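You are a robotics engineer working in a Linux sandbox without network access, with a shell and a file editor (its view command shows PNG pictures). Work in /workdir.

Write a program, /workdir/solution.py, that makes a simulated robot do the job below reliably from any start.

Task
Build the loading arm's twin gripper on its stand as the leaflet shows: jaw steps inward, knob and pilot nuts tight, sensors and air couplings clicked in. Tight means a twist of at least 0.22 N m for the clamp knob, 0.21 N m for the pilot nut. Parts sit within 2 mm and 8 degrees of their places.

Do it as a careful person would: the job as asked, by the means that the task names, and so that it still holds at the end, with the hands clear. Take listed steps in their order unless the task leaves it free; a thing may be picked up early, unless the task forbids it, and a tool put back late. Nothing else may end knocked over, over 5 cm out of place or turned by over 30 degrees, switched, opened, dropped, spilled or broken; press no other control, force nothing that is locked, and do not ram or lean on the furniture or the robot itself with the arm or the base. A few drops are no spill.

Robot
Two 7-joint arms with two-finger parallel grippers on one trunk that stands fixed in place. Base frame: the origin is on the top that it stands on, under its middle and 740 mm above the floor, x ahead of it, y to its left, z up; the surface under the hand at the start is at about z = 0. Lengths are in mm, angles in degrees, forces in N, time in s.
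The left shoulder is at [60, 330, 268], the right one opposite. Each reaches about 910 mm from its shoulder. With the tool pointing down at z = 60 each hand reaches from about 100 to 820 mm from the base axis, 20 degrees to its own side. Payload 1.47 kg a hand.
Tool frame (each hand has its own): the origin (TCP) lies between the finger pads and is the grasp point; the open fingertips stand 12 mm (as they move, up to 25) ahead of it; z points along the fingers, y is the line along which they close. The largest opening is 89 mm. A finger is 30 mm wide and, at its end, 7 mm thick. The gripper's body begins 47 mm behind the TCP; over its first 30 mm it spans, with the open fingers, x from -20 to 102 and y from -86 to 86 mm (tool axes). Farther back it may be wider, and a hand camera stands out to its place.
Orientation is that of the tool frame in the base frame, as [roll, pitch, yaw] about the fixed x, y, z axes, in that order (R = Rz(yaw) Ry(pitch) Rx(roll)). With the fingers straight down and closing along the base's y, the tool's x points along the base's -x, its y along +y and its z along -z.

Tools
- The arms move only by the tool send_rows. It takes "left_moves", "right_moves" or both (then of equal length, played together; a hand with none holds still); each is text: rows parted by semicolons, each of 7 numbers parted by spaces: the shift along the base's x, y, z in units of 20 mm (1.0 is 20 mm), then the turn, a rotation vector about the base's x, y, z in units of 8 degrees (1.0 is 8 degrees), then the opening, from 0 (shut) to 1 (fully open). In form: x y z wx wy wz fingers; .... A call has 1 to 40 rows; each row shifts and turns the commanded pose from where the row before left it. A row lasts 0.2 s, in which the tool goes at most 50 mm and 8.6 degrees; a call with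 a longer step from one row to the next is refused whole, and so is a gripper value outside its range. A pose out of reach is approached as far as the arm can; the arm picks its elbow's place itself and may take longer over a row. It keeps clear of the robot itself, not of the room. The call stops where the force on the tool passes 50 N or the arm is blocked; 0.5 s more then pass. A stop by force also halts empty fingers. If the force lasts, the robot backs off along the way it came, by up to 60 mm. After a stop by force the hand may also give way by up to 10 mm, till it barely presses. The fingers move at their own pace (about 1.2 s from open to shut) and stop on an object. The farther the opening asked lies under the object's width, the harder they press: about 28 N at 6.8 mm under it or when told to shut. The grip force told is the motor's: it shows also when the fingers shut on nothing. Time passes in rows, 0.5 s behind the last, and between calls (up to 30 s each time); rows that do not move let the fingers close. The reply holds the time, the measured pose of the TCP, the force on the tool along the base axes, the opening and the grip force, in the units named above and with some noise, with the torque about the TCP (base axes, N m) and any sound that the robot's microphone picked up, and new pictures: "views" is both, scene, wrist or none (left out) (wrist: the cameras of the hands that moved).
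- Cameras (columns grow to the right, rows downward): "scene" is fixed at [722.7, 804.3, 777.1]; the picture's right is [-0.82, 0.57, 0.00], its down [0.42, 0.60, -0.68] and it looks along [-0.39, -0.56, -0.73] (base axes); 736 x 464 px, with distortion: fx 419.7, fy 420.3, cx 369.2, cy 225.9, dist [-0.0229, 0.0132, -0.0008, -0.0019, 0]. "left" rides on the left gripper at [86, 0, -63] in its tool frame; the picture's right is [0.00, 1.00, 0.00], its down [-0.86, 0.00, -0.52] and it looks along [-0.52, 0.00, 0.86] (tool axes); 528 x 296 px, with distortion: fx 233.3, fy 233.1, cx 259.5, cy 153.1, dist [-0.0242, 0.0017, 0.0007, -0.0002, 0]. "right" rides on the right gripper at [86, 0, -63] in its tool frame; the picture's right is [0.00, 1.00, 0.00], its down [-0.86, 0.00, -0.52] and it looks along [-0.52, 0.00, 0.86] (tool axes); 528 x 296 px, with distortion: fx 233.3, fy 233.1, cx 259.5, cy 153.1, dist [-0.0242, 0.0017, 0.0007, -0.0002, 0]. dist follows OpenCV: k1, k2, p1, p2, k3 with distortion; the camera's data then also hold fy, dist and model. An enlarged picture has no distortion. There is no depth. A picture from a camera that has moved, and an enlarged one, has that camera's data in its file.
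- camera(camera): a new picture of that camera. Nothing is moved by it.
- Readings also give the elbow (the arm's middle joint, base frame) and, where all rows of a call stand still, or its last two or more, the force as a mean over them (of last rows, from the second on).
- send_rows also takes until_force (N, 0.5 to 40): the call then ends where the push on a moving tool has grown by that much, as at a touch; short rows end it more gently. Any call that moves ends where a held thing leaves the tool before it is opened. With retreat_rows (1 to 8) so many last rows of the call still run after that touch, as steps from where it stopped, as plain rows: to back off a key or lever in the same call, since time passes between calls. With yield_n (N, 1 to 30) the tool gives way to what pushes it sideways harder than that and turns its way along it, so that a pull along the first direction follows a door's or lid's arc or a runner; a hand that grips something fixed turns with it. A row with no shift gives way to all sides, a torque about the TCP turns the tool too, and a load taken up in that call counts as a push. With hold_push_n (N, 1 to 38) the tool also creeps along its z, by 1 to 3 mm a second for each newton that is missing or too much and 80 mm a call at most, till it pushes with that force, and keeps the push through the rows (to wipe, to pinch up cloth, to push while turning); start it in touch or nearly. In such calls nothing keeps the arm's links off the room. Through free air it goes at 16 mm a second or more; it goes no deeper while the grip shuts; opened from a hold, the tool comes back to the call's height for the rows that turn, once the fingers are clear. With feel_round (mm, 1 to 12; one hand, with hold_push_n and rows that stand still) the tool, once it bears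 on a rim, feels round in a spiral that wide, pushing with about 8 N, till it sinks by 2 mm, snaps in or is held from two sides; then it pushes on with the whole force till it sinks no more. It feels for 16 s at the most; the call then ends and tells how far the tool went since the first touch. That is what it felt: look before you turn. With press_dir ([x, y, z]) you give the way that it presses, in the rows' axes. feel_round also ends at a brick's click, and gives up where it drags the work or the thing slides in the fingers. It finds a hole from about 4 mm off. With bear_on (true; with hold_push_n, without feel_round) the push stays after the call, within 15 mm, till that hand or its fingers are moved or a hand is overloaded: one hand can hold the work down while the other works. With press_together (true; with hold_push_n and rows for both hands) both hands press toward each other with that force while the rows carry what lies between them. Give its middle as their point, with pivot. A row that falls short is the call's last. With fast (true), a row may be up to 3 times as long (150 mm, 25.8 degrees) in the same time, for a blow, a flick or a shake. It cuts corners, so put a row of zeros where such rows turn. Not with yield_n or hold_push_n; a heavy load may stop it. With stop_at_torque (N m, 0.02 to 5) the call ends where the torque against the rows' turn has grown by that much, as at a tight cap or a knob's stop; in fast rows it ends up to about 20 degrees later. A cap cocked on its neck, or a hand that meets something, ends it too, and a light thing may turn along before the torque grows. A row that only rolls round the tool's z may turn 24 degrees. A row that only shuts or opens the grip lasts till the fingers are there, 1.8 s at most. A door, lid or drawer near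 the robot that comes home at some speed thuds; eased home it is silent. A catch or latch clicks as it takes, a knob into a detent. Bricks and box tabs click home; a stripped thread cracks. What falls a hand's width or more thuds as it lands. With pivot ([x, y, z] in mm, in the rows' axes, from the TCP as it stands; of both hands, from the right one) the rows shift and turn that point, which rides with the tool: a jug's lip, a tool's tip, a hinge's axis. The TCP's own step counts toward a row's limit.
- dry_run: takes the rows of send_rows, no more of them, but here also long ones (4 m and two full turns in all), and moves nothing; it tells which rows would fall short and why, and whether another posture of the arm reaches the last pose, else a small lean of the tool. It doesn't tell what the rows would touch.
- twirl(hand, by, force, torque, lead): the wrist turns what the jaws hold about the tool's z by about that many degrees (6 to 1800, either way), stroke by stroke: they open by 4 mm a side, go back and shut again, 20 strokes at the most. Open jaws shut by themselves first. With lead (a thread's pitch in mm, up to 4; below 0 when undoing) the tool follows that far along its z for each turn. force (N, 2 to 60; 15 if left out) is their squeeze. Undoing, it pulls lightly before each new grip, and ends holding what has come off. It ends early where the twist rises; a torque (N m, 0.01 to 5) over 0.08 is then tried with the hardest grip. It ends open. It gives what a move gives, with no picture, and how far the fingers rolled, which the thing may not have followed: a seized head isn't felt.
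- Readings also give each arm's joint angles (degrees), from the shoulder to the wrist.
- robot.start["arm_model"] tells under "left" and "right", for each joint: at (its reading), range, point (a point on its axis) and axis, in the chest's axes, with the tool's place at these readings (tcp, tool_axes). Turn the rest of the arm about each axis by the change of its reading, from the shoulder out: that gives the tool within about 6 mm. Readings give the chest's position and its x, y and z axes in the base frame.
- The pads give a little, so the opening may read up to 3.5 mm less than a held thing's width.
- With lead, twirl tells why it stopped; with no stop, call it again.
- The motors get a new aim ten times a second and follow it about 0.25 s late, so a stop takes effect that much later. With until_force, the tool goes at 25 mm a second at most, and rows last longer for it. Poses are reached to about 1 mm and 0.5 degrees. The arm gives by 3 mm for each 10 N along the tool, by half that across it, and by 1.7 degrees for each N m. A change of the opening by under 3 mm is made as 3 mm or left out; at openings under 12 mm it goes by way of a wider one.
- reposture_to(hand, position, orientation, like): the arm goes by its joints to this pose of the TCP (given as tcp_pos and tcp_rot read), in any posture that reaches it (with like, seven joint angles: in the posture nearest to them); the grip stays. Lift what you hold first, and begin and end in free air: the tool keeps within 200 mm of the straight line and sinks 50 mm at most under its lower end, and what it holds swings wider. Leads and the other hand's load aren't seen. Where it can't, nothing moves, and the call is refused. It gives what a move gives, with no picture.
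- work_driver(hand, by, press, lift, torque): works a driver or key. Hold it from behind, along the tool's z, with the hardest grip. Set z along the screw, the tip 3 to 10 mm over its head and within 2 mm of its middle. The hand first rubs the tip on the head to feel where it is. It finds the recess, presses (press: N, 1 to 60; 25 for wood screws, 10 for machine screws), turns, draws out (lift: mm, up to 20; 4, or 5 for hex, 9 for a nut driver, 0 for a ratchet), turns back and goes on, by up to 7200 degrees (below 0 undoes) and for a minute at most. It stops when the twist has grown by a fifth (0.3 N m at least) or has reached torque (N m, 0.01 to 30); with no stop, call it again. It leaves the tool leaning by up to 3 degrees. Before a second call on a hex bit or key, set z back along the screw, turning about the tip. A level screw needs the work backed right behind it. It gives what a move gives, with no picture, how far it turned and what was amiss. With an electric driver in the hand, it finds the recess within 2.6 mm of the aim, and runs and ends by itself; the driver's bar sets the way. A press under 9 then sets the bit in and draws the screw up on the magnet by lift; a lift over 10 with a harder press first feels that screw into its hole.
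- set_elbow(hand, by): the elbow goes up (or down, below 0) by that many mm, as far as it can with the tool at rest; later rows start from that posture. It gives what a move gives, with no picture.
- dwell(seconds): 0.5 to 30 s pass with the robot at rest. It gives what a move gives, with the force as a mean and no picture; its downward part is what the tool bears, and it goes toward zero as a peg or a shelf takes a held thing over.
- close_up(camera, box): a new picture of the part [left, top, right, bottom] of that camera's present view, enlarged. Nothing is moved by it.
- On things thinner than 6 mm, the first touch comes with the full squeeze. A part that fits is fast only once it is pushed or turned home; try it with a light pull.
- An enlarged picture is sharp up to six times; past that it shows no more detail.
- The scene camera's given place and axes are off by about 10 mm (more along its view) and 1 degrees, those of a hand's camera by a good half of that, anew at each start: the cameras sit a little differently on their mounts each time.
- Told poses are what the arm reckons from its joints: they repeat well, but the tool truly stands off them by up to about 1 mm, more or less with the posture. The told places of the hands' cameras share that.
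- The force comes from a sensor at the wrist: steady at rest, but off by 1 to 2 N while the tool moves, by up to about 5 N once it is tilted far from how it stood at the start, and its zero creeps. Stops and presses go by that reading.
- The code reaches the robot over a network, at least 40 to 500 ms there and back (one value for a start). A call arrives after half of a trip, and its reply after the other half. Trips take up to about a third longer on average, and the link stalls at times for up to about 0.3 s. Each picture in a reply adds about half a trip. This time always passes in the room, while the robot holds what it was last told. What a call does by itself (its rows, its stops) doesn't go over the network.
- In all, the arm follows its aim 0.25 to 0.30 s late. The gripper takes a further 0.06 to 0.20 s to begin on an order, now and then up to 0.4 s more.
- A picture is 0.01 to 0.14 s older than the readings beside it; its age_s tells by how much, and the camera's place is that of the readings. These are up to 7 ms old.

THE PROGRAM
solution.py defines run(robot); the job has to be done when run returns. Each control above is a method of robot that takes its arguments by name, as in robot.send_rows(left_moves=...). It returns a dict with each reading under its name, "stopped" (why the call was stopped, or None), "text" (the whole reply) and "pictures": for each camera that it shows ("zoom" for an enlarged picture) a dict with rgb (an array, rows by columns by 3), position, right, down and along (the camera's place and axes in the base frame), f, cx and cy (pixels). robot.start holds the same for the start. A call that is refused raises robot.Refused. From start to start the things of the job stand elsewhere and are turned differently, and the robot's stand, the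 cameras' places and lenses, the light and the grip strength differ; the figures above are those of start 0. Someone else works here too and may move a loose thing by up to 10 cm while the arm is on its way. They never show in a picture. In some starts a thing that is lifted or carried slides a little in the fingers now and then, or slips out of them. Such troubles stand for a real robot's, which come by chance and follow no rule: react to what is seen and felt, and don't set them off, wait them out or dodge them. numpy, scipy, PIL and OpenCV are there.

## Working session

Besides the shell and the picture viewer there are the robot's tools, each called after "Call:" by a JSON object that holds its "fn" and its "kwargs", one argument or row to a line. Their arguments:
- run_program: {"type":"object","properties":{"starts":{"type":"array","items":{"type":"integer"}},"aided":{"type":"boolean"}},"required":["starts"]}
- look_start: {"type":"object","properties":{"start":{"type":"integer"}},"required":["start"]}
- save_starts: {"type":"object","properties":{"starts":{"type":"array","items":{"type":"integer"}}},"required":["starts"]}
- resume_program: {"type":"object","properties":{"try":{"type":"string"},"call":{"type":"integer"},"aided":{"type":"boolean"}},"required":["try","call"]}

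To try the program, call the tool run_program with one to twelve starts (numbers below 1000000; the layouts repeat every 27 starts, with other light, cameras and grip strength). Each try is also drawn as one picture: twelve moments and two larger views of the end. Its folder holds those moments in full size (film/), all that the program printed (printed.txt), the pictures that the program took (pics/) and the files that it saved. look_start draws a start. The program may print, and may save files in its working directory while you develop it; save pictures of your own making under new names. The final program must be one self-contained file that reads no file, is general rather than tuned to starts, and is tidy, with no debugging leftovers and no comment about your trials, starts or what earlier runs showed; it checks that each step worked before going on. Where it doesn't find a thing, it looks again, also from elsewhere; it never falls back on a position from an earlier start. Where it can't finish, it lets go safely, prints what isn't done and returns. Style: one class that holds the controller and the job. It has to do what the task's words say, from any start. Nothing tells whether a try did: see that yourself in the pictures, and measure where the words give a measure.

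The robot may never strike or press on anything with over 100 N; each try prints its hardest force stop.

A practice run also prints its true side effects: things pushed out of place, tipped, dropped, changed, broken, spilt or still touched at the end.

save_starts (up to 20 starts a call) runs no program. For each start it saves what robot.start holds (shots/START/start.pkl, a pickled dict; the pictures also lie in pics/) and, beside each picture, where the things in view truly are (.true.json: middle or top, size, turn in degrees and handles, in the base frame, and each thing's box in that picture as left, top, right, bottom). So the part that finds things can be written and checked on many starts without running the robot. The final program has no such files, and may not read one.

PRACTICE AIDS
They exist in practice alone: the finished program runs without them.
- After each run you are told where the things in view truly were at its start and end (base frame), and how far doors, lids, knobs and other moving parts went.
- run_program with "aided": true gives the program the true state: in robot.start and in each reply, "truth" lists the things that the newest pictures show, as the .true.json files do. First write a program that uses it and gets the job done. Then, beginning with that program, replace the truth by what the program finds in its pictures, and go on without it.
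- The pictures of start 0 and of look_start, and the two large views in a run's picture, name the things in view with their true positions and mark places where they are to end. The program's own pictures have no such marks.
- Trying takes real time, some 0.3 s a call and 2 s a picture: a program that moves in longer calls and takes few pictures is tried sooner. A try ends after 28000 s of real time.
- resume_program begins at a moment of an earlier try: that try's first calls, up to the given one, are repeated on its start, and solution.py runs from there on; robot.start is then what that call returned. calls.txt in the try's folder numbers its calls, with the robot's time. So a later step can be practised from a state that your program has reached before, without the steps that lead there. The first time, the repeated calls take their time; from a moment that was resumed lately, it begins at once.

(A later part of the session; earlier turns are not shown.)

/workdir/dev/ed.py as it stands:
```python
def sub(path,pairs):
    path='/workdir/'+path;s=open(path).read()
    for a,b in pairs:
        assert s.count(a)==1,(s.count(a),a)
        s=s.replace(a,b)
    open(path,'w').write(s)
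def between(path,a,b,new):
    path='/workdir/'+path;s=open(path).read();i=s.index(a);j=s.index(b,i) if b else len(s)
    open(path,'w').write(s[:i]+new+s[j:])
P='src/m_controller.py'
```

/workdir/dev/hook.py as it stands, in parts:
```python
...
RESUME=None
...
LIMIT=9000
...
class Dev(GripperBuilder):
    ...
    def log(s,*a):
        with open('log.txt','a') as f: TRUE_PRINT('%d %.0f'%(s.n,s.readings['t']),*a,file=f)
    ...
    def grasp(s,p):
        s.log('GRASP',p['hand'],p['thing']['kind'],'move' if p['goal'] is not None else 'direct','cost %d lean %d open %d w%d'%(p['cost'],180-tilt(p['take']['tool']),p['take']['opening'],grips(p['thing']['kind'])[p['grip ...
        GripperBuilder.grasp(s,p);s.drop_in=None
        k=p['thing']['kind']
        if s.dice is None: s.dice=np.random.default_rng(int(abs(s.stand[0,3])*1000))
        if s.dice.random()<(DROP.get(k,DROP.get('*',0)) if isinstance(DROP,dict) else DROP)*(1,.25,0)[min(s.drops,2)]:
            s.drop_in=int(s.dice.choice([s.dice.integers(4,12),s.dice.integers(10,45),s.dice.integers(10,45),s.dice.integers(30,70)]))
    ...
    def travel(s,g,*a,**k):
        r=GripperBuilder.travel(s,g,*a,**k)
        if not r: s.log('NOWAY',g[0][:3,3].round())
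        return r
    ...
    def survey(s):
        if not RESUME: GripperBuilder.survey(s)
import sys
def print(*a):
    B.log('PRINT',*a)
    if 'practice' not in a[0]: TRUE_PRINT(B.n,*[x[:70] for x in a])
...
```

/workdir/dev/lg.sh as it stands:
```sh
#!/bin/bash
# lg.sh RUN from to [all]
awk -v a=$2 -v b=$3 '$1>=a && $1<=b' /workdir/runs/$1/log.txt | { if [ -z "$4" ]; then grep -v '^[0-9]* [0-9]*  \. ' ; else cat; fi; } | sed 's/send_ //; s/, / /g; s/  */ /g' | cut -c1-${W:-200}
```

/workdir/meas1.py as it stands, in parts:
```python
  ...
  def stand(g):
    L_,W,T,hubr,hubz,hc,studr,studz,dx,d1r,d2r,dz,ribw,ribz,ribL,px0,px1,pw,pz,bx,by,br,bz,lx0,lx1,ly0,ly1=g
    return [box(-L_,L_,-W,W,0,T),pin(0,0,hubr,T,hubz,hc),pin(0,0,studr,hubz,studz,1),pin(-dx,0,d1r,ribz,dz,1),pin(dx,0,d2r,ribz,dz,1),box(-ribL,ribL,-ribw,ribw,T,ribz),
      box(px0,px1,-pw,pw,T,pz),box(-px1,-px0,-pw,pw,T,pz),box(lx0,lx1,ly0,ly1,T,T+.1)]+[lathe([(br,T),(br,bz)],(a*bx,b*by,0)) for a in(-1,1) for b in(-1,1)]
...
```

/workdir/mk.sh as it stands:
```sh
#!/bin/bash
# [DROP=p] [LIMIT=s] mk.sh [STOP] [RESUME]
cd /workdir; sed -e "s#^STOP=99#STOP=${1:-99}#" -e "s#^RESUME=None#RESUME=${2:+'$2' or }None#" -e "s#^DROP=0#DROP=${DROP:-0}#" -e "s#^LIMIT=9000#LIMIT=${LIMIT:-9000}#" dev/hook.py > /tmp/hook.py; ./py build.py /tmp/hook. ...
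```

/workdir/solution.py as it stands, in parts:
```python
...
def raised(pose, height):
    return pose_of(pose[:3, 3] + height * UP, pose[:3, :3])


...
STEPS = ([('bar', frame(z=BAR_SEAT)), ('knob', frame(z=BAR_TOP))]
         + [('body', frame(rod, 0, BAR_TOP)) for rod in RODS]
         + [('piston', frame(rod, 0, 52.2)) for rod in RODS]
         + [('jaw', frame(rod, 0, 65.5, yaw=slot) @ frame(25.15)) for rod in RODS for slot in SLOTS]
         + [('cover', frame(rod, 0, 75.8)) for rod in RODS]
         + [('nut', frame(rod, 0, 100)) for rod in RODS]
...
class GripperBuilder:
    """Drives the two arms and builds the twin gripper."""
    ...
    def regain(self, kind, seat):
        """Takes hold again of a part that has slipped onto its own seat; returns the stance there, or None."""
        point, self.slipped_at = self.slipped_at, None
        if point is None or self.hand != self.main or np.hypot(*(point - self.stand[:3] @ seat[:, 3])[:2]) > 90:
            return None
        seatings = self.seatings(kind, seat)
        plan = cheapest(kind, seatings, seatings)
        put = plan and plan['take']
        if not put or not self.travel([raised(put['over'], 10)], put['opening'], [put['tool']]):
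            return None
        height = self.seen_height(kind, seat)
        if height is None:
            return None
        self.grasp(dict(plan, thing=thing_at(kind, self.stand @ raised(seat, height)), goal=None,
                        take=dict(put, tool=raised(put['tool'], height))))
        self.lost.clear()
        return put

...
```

```bash
cd /workdir && W=200 dev/lg.sh 018_start5 60 400 | grep -v "^[0-9]* [0-9]* \(rack\|bar\[.*;\)"| head -90; W=200 dev/lg.sh 018_start9 60 400 | head -50
```

```text
76 98 NOWAY [338. 443. 260.]
83 113 SEARCH left 411 from 30 cpu 34 {'rack': 1 'bar': 1 'knob': 1 'body': 2 'piston': 2 'jaw': 6 'cover': 2 'nut': 2 'coupling': 2 'sensor': 2}
83 113 STEP 0 bar real 221 cpu 43
87 149 INSPECT bar[ -1 140 56] y0 t0 e0.71 c0.00 <T 1 t0> -> bar[ 1 140 55] y0 t0 e0.75 c0.00 <T 2 t0>
87 149 GRASP left bar direct cost 28 lean 0 open 68 w58 [460.5 162.1 39.3]
94 162 HELD [-0.2 -0.1 -0.1] [ 0. 0. -0.] 0.50
94 162 STAND [0. 0. 0.] 0.0
95 166 SEAT [362.3 262.2 55.3] lean 0
96 167 DROP bar [ 9. -0. 90.]
98 169 LOSE ('bar' 'was dropped for practice') [ 9. -0. 90.]
98 169 PRINT Setback: the bar was dropped for practice.
100 172 STEP 0 bar real 294 cpu 49
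100 172 NOWAY [366. 266. 115.]
113 184 SEARCH left 113 from 100 cpu 14 {'rack': 1 'rest': 1 'bar': 1 'knob': 1 'body': 2 'piston': 2 'jaw': 6 'cover': 2 'nut': 2 'coupling': 2 'sensor': 2}
113 184 bar[-24 -1 43] y0 t1 e0.30 c0.00 <T 37 t0>
113 184 CHOOSE cpu 34
113 184 DRAG left bar[-24 -1 43] y0 t1 e0.30 c0.00 <T 37 t0> [-46. 39. 0.] lean 0 [380.9 317.7 35.2]
133 239 SEARCH left 113 from 119 cpu 29 {'rack': 1 'rest': 1 'bar': 1 'knob': 1 'body': 2 'piston': 2 'jaw': 6 'cover': 2 'nut': 2 'coupling': 2 'sensor': 2}
133 239 bar[ 1 4 55] y-2 t5 e0.39 c0.00 <T 17 t0>
133 239 CHOOSE cpu 32
136 273 INSPECT bar[ 1 4 55] y-2 t5 e0.39 c0.00 <T 17 t0> -> bar[ 1 2 59] y-1 t4 e0.54 c0.00 <T 13 t0>
136 273 GRASP left bar move cost 104 lean 4 open 68 w58 [337.4 235.5 43.2]
142 284 NOWAY [388. 600. 92.]
144 286 NOWAY [336. 237. 111.]
146 289 NOWAY [468. 622. 92.]
156 313 INSPECT bar[-290 -210 43] y-164 t0 e0.00 c0.00 <T 7 t0> -> bar[-296 -211 44] y-164 t0 e0.68 c0.00 <T 2 t0>
156 313 GRASP left bar direct cost 31 lean 0 open 68 w58 [424.8 618.9 27.8]
162 330 DROP bar [-157. -56. 102.]
164 331 LOSE ('bar' 'was dropped for practice') [-145. -49. 101.]
164 331 PRINT Setback: the bar was dropped for practice.
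166 334 STEP 0 bar real 593 cpu 120
178 343 SEARCH left 113 from 166 cpu 28 {'rack': 1 'rest': 1 'bar': 1 'knob': 1 'body': 2 'piston': 2 'jaw': 6 'cover': 2 'nut': 2 'coupling': 2 'sensor': 2}
178 343 bar[-148 -72 56] y-79 t5 e0.32 c0.00 <T 25 t0>
178 343 CHOOSE cpu 29
182 377 INSPECT bar[-148 -72 56] y-79 t5 e0.32 c0.00 <T 25 t0> -> None 
197 392 SEARCH left 113 from 182 cpu 75 {'rack': 1 'rest': 1 'knob': 1 'body': 1 'piston': 2 'jaw': 6 'cover': 2 'nut': 2 'coupling': 2 'sensor': 2}
197 392 
242 477 SEARCH left 411 from 197 cpu 42 {'rack': 1 'rest': 1 'bar': 1 'knob': 1 'body': 1 'piston': 2 'jaw': 6 'cover': 2 'nut': 2 'coupling': 2 'sensor': 2}
242 477 CHOOSE cpu 118
246 512 INSPECT bar[-147 -65 68] y-77 t6 e0.37 c0.00 <T 11 t0> -> bar[-148 -68 70] y-78 t6 e0.38 c0.00 <T 10 t0>
246 512 GRASP left bar direct cost 44 lean 15 open 68 w58 [423.6 420.6 54.4]
253 528 HELD SLID [inf inf] [ 0.1 0. -0.1] [-0. 0.1 0. ] 0.27
253 528 STAND [0. 0. 0.] 0.0
253 528 PRINT Setback: the bar has slid in the fingers.
261 549 STEP 0 bar real 956 cpu 270
264 550 INSPECT bar[-148 -68 70] y-78 t6 e0.00 c0.00 <T 10 t0> -> bar[-149 -67 73] y-78 t5 e0.41 c0.00 <T 8 t0>
264 550 GRASP left bar direct cost 30 lean 14 open 68 w58 [425.2 421.2 56.8]
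272 568 HELD SLID [inf inf] [-0. -0. -0.] [ 0. 0. -0.] 0.24
272 568 STAND [0. 0. 0.] 0.0
272 568 PRINT Setback: the bar has slid in the fingers.
279 587 STEP 0 bar real 1013 cpu 274
282 589 INSPECT bar[-149 -67 73] y-78 t5 e0.00 c0.00 <T 8 t0> -> bar[-150 -65 75] y-78 t3 e0.42 c0.00 <T 6 t0>
282 589 GRASP left bar direct cost 29 lean 13 open 68 w58 [426.7 420.7 58.7]
289 605 HELD [-0.1 -0.1 -0.1] [ 0. 0. -0.] 0.28
289 605 STAND [0. 0. 0.] 0.0
290 609 SEAT [366.2 265.8 54.8] lean 9
306 637 PRINT Setback: the bar does not go home.
314 656 STEP 0 bar real 1132 cpu 278
318 658 INSPECT bar[-150 -65 75] y-78 t3 e0.00 c0.00 <T 6 t0> -> bar[-149 -65 77] y-79 t2 e0.57 c0.00 <T 3 t0>
318 658 GRASP left bar direct cost 61 lean 12 open 68 w58 [426.1 419.8 61.1]
325 674 HELD [ 0. -0.1 -0.1] [ 0. -0. -0.] 0.41
325 674 STAND [0. 0. 0.] 0.0
326 677 SEAT [366.7 266.2 54.4] lean 10
333 688 STAND [-0.2 -0.33 -0.1 ] 0.0
333 688 CHECK bar 0
333 688 STEP 1 knob real 1181 cpu 281
347 701 SEARCH left 113 from 333 cpu 8 {'rack': 1 'rest': 1 'knob': 1 'body': 2 'piston': 2 'jaw': 6 'cover': 2 'nut': 2 'coupling': 2 'sensor': 2}
347 701 knob[132 71 16] y135 t0 e0.60 c0.99 <T 2 t0>; body[-198 23 18] y158 t0 e0.54 c0.47? <T 4 t0>
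347 701 CHOOSE cpu 11
350 715 INSPECT knob[132 71 16] y135 t0 e0.60 c0.99 <T 2 t0> -> knob[131 69 16] y135 t0 e0.40 c0.99 <T 1 t0>
350 715 GRASP left knob direct cost 26 lean 0 open 45 w35 [323.9 126.5 36.3]
356 727 DROP knob [114. 63. 106.]
358 729 LOSE ('knob' 'was dropped for practice') [ 78. 50. 108.]
358 729 PRINT Setback: the knob was dropped for practice.
360 732 STEP 1 knob real 1239 cpu 295
372 745 SEARCH left 113 from 360 cpu 17 {'rack': 1 'rest': 1 'knob': 3 'body': 2 'piston': 2 'jaw': 6 'cover': 2 'nut': 2 'coupling': 2 'sensor': 2}
372 745 body[-198 23 18] y158 t0 e0.54 c0.47? <T 4 t0>; knob[141 75 16] y135 t0 e0.38 c0.79? <T 4 t53>; knob[241 93 23] y135 t0 e0.00 c0.00? <T 105 t53>; knob[-212 21 13] y135 t0 e0.00 c0.00? <T 354 t
383 776 PRINT Not fitted: knob body body piston piston jaw jaw jaw jaw jaw jaw cover cover nut nut coupling coupling sensor sensor.
81 123 SEARCH left 401 from 29 cpu 31 {'rack': 1 'bar': 1 'knob': 1 'body': 2 'piston': 2 'jaw': 6 'cover': 2 'nut': 2 'coupling': 1 'sensor': 2}
81 123 bar[ 15 161 55] y177 t0 e0.82 c0.00 <T 0 t0>; rack[300 95 8] y0 t0 e0.83 c0.00; body[-234 18 18] y-115 t0 e0.67 c0.99 <T 2 t0>; jaw[ 177 -152 14] y45 t0 e0.77 c0.77 <T 1 t0>; sensor[171 -95 8] 
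81 123 STEP 0 bar real 224 cpu 41
85 159 INSPECT bar[ 15 161 55] y177 t0 e0.82 c0.00 <T 0 t0> -> bar[ 15 161 55] y177 t0 e0.76 c0.00 <T 1 t0>
85 159 GRASP left bar direct cost 28 lean 0 open 68 w58 [477.5 79.9 39.9]
91 176 DROP bar [ 29. 28. 107.]
93 178 LOSE ('bar' 'was dropped for practice') [ 27. 27. 107.]
93 178 PRINT Setback: the bar was dropped for practice.
95 181 STEP 0 bar real 290 cpu 44
95 181 NOWAY [361. 192. 115.]
109 197 SEARCH left 113 from 95 cpu 24 {'rack': 1 'rest': 1 'bar': 1 'knob': 1 'body': 2 'piston': 2 'jaw': 6 'cover': 2 'nut': 2 'coupling': 2 'sensor': 2}
109 197 bar[50 39 57] y128 t1 e0.36 c0.00 <T 13 t9>
109 197 CHOOSE cpu 25
112 227 INSPECT bar[50 39 57] y128 t1 e0.36 c0.00 <T 13 t9> -> None 
124 239 SEARCH left 113 from 112 cpu 21 {'rack': 1 'rest': 1 'bar': 1 'knob': 1 'body': 2 'piston': 2 'jaw': 6 'cover': 2 'nut': 2 'coupling': 2 'sensor': 2}
124 239 bar[45 46 66] y128 t8 e0.69 c0.00 <T 1 t9>
124 239 CHOOSE cpu 21
127 263 INSPECT bar[45 46 66] y128 t8 e0.69 c0.00 <T 1 t9> -> bar[46 47 66] y128 t8 e0.76 c0.00 <T 1 t9>
127 263 GRASP left bar direct cost 52 lean 5 open 68 w58 [363.7 134.1 52.6]
135 284 HELD [-0.1 -0. -0.1] [0. 0.1 0. ] 0.70
135 284 STAND [0. 0. 0.] 0.0
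136 288 SEAT [369.8 200. 56.5] lean 9
141 296 STAND [ 0.71 0.72 -0.1 ] 0.03
141 296 CHECK bar 0
141 296 STEP 1 knob real 506 cpu 97
154 312 SEARCH left 112 from 141 cpu 7 {'rack': 1 'rest': 1 'knob': 1 'body': 2 'piston': 2 'jaw': 6 'cover': 2 'nut': 2 'coupling': 2 'sensor': 2}
154 312 knob[284 41 16] y134 t0 e0.61 c0.98 <T 1 t0>
158 324 INSPECT knob[284 41 16] y134 t0 e0.61 c0.98 <T 1 t0> -> knob[284 40 16] y134 t0 e0.45 c1.00 <T 2 t0>
158 324 GRASP left knob direct cost 8 lean 0 open 45 w35 [195.1 -31.3 36.3]
165 341 HELD [-0.2 -0. -0.4] [-0. -0.1 -0. ] 0.37
165 341 STAND [-0.52 0.45 0.59] 0.0
166 343 SEAT [366.9 198.7 76.2] lean 0
166 343 DROP knob [-0. -1. 99.]
168 346 LOSE ('knob' 'was dropped for practice') [-0. -1. 99.]
168 346 PRINT Setback: the knob was dropped for practice.
170 349 STEP 1 knob real 581 cpu 110
173 354 STAND [-0.61 -0.64 0.13] 0.02
173 354 CHECK knob 8.575325737869932
173 354 PRINT Not fitted: knob body body piston piston jaw jaw jaw jaw jaw jaw cover cover nut nut coupling coupling sensor sensor.
173 354 CRASH Traceback (most recent call last):
```

```bash
cd /workdir && for r in runs/015*; do echo $r $(tail -1 $r/printed.txt | cut -c1-100) $(grep STEP $r/log.txt | tail -1 | cut -c1-60) $(stat -c %y $r/log.txt | cut -c12-19) $(ls -tr $r/w0*.pkl | head -1 | xargs stat -c %y | cut -c12-19); done; nproc; free -m; df -h /workdir | tail -1
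```

```text
runs/015_start1 built 20 t 1853.0 real 3615 MB 223 540 1765 STEP 19 sensor real 3470 cpu 257 16:36:41 15:36:40
runs/015_start2 built 10 t 1832.2 real 2651 MB 222 768 1626 STEP 10 jaw real 2387 cpu 256 16:20:14 15:36:13
runs/015_start27 built 15 t 2429.4 real 3948 MB 261 805 2168 STEP 15 nut real 3653 cpu 523 16:42:33 15:36:59
runs/015_start30 built 20 t 1683.0 real 3385 MB 227 525 1574 STEP 19 sensor real 3211 cpu 256 16:32:28 15:36:14
runs/015_start31 built 19 t 2622.6 real 4524 MB 270 1031 2616 STEP 19 sensor real 4518 cpu 644 16:52:16 15:37:04
runs/015_start32 built 15 t 1773.9 real 3191 MB 244 666 1760 STEP 15 nut real 3171 cpu 535 16:29:15 15:36:16
runs/015_start34 built 20 t 1522.2 real 3081 MB 224 476 1440 STEP 19 sensor real 2949 cpu 229 16:27:46 15:36:37
runs/015_start36 built 20 t 1821.0 real 3620 MB 223 582 1730 STEP 19 sensor real 3483 cpu 316 16:37:11 15:37:04
runs/015_start37 built 11 t 1709.5 real 2522 MB 223 761 1643 STEP 11 jaw real 2429 cpu 289 16:18:23 15:36:33
runs/015_start38 built 0 t 59.3 real 61 MB 208 15:37:52 15:37:12
runs/015_start46 built 10 t 1898.2 real 3286 MB 238 511 1825 STEP 10 jaw real 3185 cpu 1017 16:31:11 15:36:38
runs/015_start8 built 0 t 162.6 real 518 MB 224 67 91 STEP 0 bar real 425 cpu 75 15:44:42 15:36:14
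2
               total        used        free      shared  buff/cache   available
Mem:            3984         360        3418          13         442        3624
Swap:              0           0           0
/dev/vda        252G  4.1G   78G   5% /
```

```bash
cd /workdir && cat src/b_models.py | sed -n 60,157p
```

```text
    'knob': [post(10, 0, 10, 'black'), post(17.6, 10, 32, 'black', chamfer=1), hole(4.3, 0, 32, chamfer=1.2)],
    'body': body_model(),
    'piston': [lathe([(9.8, 0), (10.4, 0.6), (10.4, 21.6), (9.8, 22.2)], 'yellow'),
               post(7.9, 22.2, 44.9, 'yellow', chamfer=0.7), hole(4.4, 0, 44.9)],
    'jaw': [block(-13, 12.9, -5.9, 5.9, 0, 9.6, 'black'), block(0.2, 12.9, -5.9, 5.9, 9.6, 17.8, 'black'),
            block(7.4, 12.9, -5.9, 5.9, 17.8, 28.8, 'black'), hole(2.75, 0, 9.6, -6.6, chamfer=0.6)],
    'cover': [post(24, 0, 4.6, 'red', chamfer=0.75), post(13, 4.6, 23.8, 'red', chamfer=0.75),
              hole(8.3, 0, 23.8)],
    'nut': [lathe([(12.5, 0), (14, 1.5), (14, 20.5), (12.5, 22)], 'grey'), hole(4.3, 0, 22, chamfer=1.5)],
    'coupling': [lathe([(2.7, 0), (3.4, 0.8), (3.4, 10)], 'yellow'), post(8, 10, 15, 'yellow'),
                 post(6.5, 15, 34, 'white'), post(7, 34, 38, 'blue', chamfer=0.8)],
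    'sensor': [lathe([(4.1, 0), (4.9, 0.8), (4.9, 9.9)], 'grey'), post(8, 9.9, 13.9, 'grey'),
               post(6.5, 13.9, 35.9, 'yellow'), post(6.5, 35.9, 43.7, 'black', chamfer=1.5)],
}

# How many of each loose part there are, and the ways (roll, pitch) in which it can lie, the usual one first.
COUNTS = {'knob': 1, 'body': 2, 'piston': 2, 'jaw': 6, 'cover': 2, 'nut': 2, 'coupling': 2, 'sensor': 2}
RESTING = {
    'bar': [(0, 0)],
    'knob': [(0, 0), (0, 180), (0, 90)],
    'body': [(0, 0), (0, 180), (90, 0)],
    'piston': [(0, 0), (0, 90), (0, 180)],
    'jaw': [(0, 0), (90, 0), (-90, 0), (0, 90), (0, -136.7)],
    'cover': [(0, 0), (0, 180), (0, 120)],
    'nut': [(0, 0), (0, 90)],
    'coupling': [(0, 93.5), (0, 180)],
    'sensor': [(0, 93), (0, 180)],
}
# Ways in which a part can be let go so that it settles on its base.
TILTED = {'jaw': [(0, 18), (0, -22), (0, -40)], 'cover': [(0, 20), (0, 40)], 'body': [(20, 0)], 'knob': [(0, 12)]}
CORNERS = {kind: np.vstack([place(solid['pose'], solid['corners']) for solid in solids if solid['colour']])
           for kind, solids in MODELS.items()}
MIDDLES = {kind: np.array([0, 0, corners[:, 2].max() / 2]) for kind, corners in CORNERS.items()}


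def rested(kind, rotation, spot):
    """The pose of a thing with that rotation whose middle is over a spot, and which touches the spot's level."""
    middle = rotation @ MIDDLES[kind]
    return pose_of([spot[0] - middle[0], spot[1] - middle[1], spot[2] - (CORNERS[kind] @ rotation[2]).min()], rotation)


def period(kind, roll, pitch):
    """The turn on the bench after which a part that lies that way looks the same."""
    return 360 if kind in ('bar', 'jaw') or (roll + pitch) % 180 else 120 if kind == 'body' else 1


@functools.lru_cache(maxsize=None)
def filling(kind):
    """Points that fill a part's material evenly."""
    axes = (np.arange(low + 1, high, 4) for low, high in zip(CORNERS[kind].min(0), CORNERS[kind].max(0)))
    points = np.array(list(itertools.product(*axes)))
    return points[within(MODELS[kind], points)]


@functools.lru_cache(maxsize=None)
def attitudes(kind):
    """The rotations in which a loose part is sought."""
    return [frame(0, 0, 0, *way, yaw)[:3, :3] for way in RESTING[kind] for yaw in range(0, period(kind, *way), 15)]


@functools.lru_cache(maxsize=None)
def all_attitudes(kind):
    """Rotations spread evenly over all that a part can have; a nut is the same either way up."""
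    return [(frame(pitch=pitch, yaw=yaw) @ frame(yaw=spin))[:3, :3]
            for pitch in range(0, 91 if kind == 'nut' else 181, 18)
            for yaw in np.linspace(0, 360, max(1, round(polar(20, pitch)[1])), endpoint=False)
            for spin in range(0, period(kind, 0, 0), 20)]


def thing_at(kind, pose):
    """A thing as it is known: sure once its place is beyond doubt, studied once it has been seen from all round."""
    return dict(kind=kind, pose=pose, boxes=bounds(MODELS[kind], pose), sure=False, studied=False, edges=0, range=np.inf)


def middle_of(thing):
    return place(thing['pose'], MIDDLES[thing['kind']])


def upset(kind, pose):
    """By how much a part is tipped from the way in which it usually lies."""
    return abs(tilt(pose) - RESTING[kind][0][1])


def lies_as_usual(kind, pose):
    return upset(kind, pose) < 10


# The leaflet's face with its printed frames, and the room that it takes on its easel, from the middle of its foot.
FACE = frame(roll=60)
LEAFLET = ([block(-215, 215, 0, 305, -4, 0, 'white', FACE), block(58, 196, 29, 70, 0, 0.1, 'blue', FACE)]
           + [block(x, x + 103, y, y + 89, 0, 0.1, 'white', FACE) for x in (-206, -103, 0, 103) for y in (98, 187)]
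           + [block(x0, x1, 9, 98, 0, 0.1, 'white', FACE) for x0, x1 in ((-206, -103), (-103, 51.5), (51.5, 206))])
EASEL = [block(-219, 219, 0, 312, -10, 2, 'black', FACE), block(-217, 217, 0, 190, 0, 3, 'white'),
         block(-110, 110, 55, 200, 0, 90, 'white'), block(-110, 110, 110, 200, 0, 190, 'white')]

# In the stand's frame.
WALL = [block(-1500, 1500, 452, 700, -50, 1500, 'white')]
BOLTS = [post(7, 10, 16, 'black', x, y) for x in (-140, 140) for y in (-36, 36)]
```

```bash
cd /workdir && ./py - <<'EOF'
from ed import *
sub(P,[("self.travel([raised(put['over'], 10)], put['opening'], [put['tool']])","self.travel([raised(put['over'], up) for up in (10, 40)], put['opening'], [put['tool']])")])
sub('dev/hook.py',[("s.log('GRASP',p['hand'],","s.log('GRASP',s.hand,"),
("        if not RESUME: GripperBuilder.survey(s)","""        if not RESUME: GripperBuilder.survey(s)
        if GROUPS:
            g=int(abs(s.stand[0,3])*1000)%5 if not RESUME else s.group;s.group=g;s.log('GROUP',g)
            if g>=2: STEPS[:]=STEPS[:4]+(STEPS[12:] if g==2 else STEPS[16:]+STEPS[12:16] if g==3 else STEPS[12:13]+STEPS[14:15]+STEPS[17:19]+STEPS[13:14]+STEPS[15:17]+STEPS[19:])+STEPS[4:12]"""),
("DROP=0\n","DROP=0\nGROUPS=0\n")])
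sub('mk.sh',[('-e "s#^LIMIT','-e "s#^GROUPS=0#GROUPS=${GR:-0}#" -e "s#^LIMIT')])
EOF
GR=1 DROP="{'bar':0,'knob':.4,'body':.2,'*':.7}" LIMIT=4200 ./mk.sh 12 && grep -n "^DROP\|^STOP\|^LIMIT\|^GROUPS" solution.py
```

```text
2274:STOP=12
2275:DROP={'bar':0,'knob':.4,'body':.2,'*':.7}
2276:GROUPS=1
2277:LIMIT=4200
```

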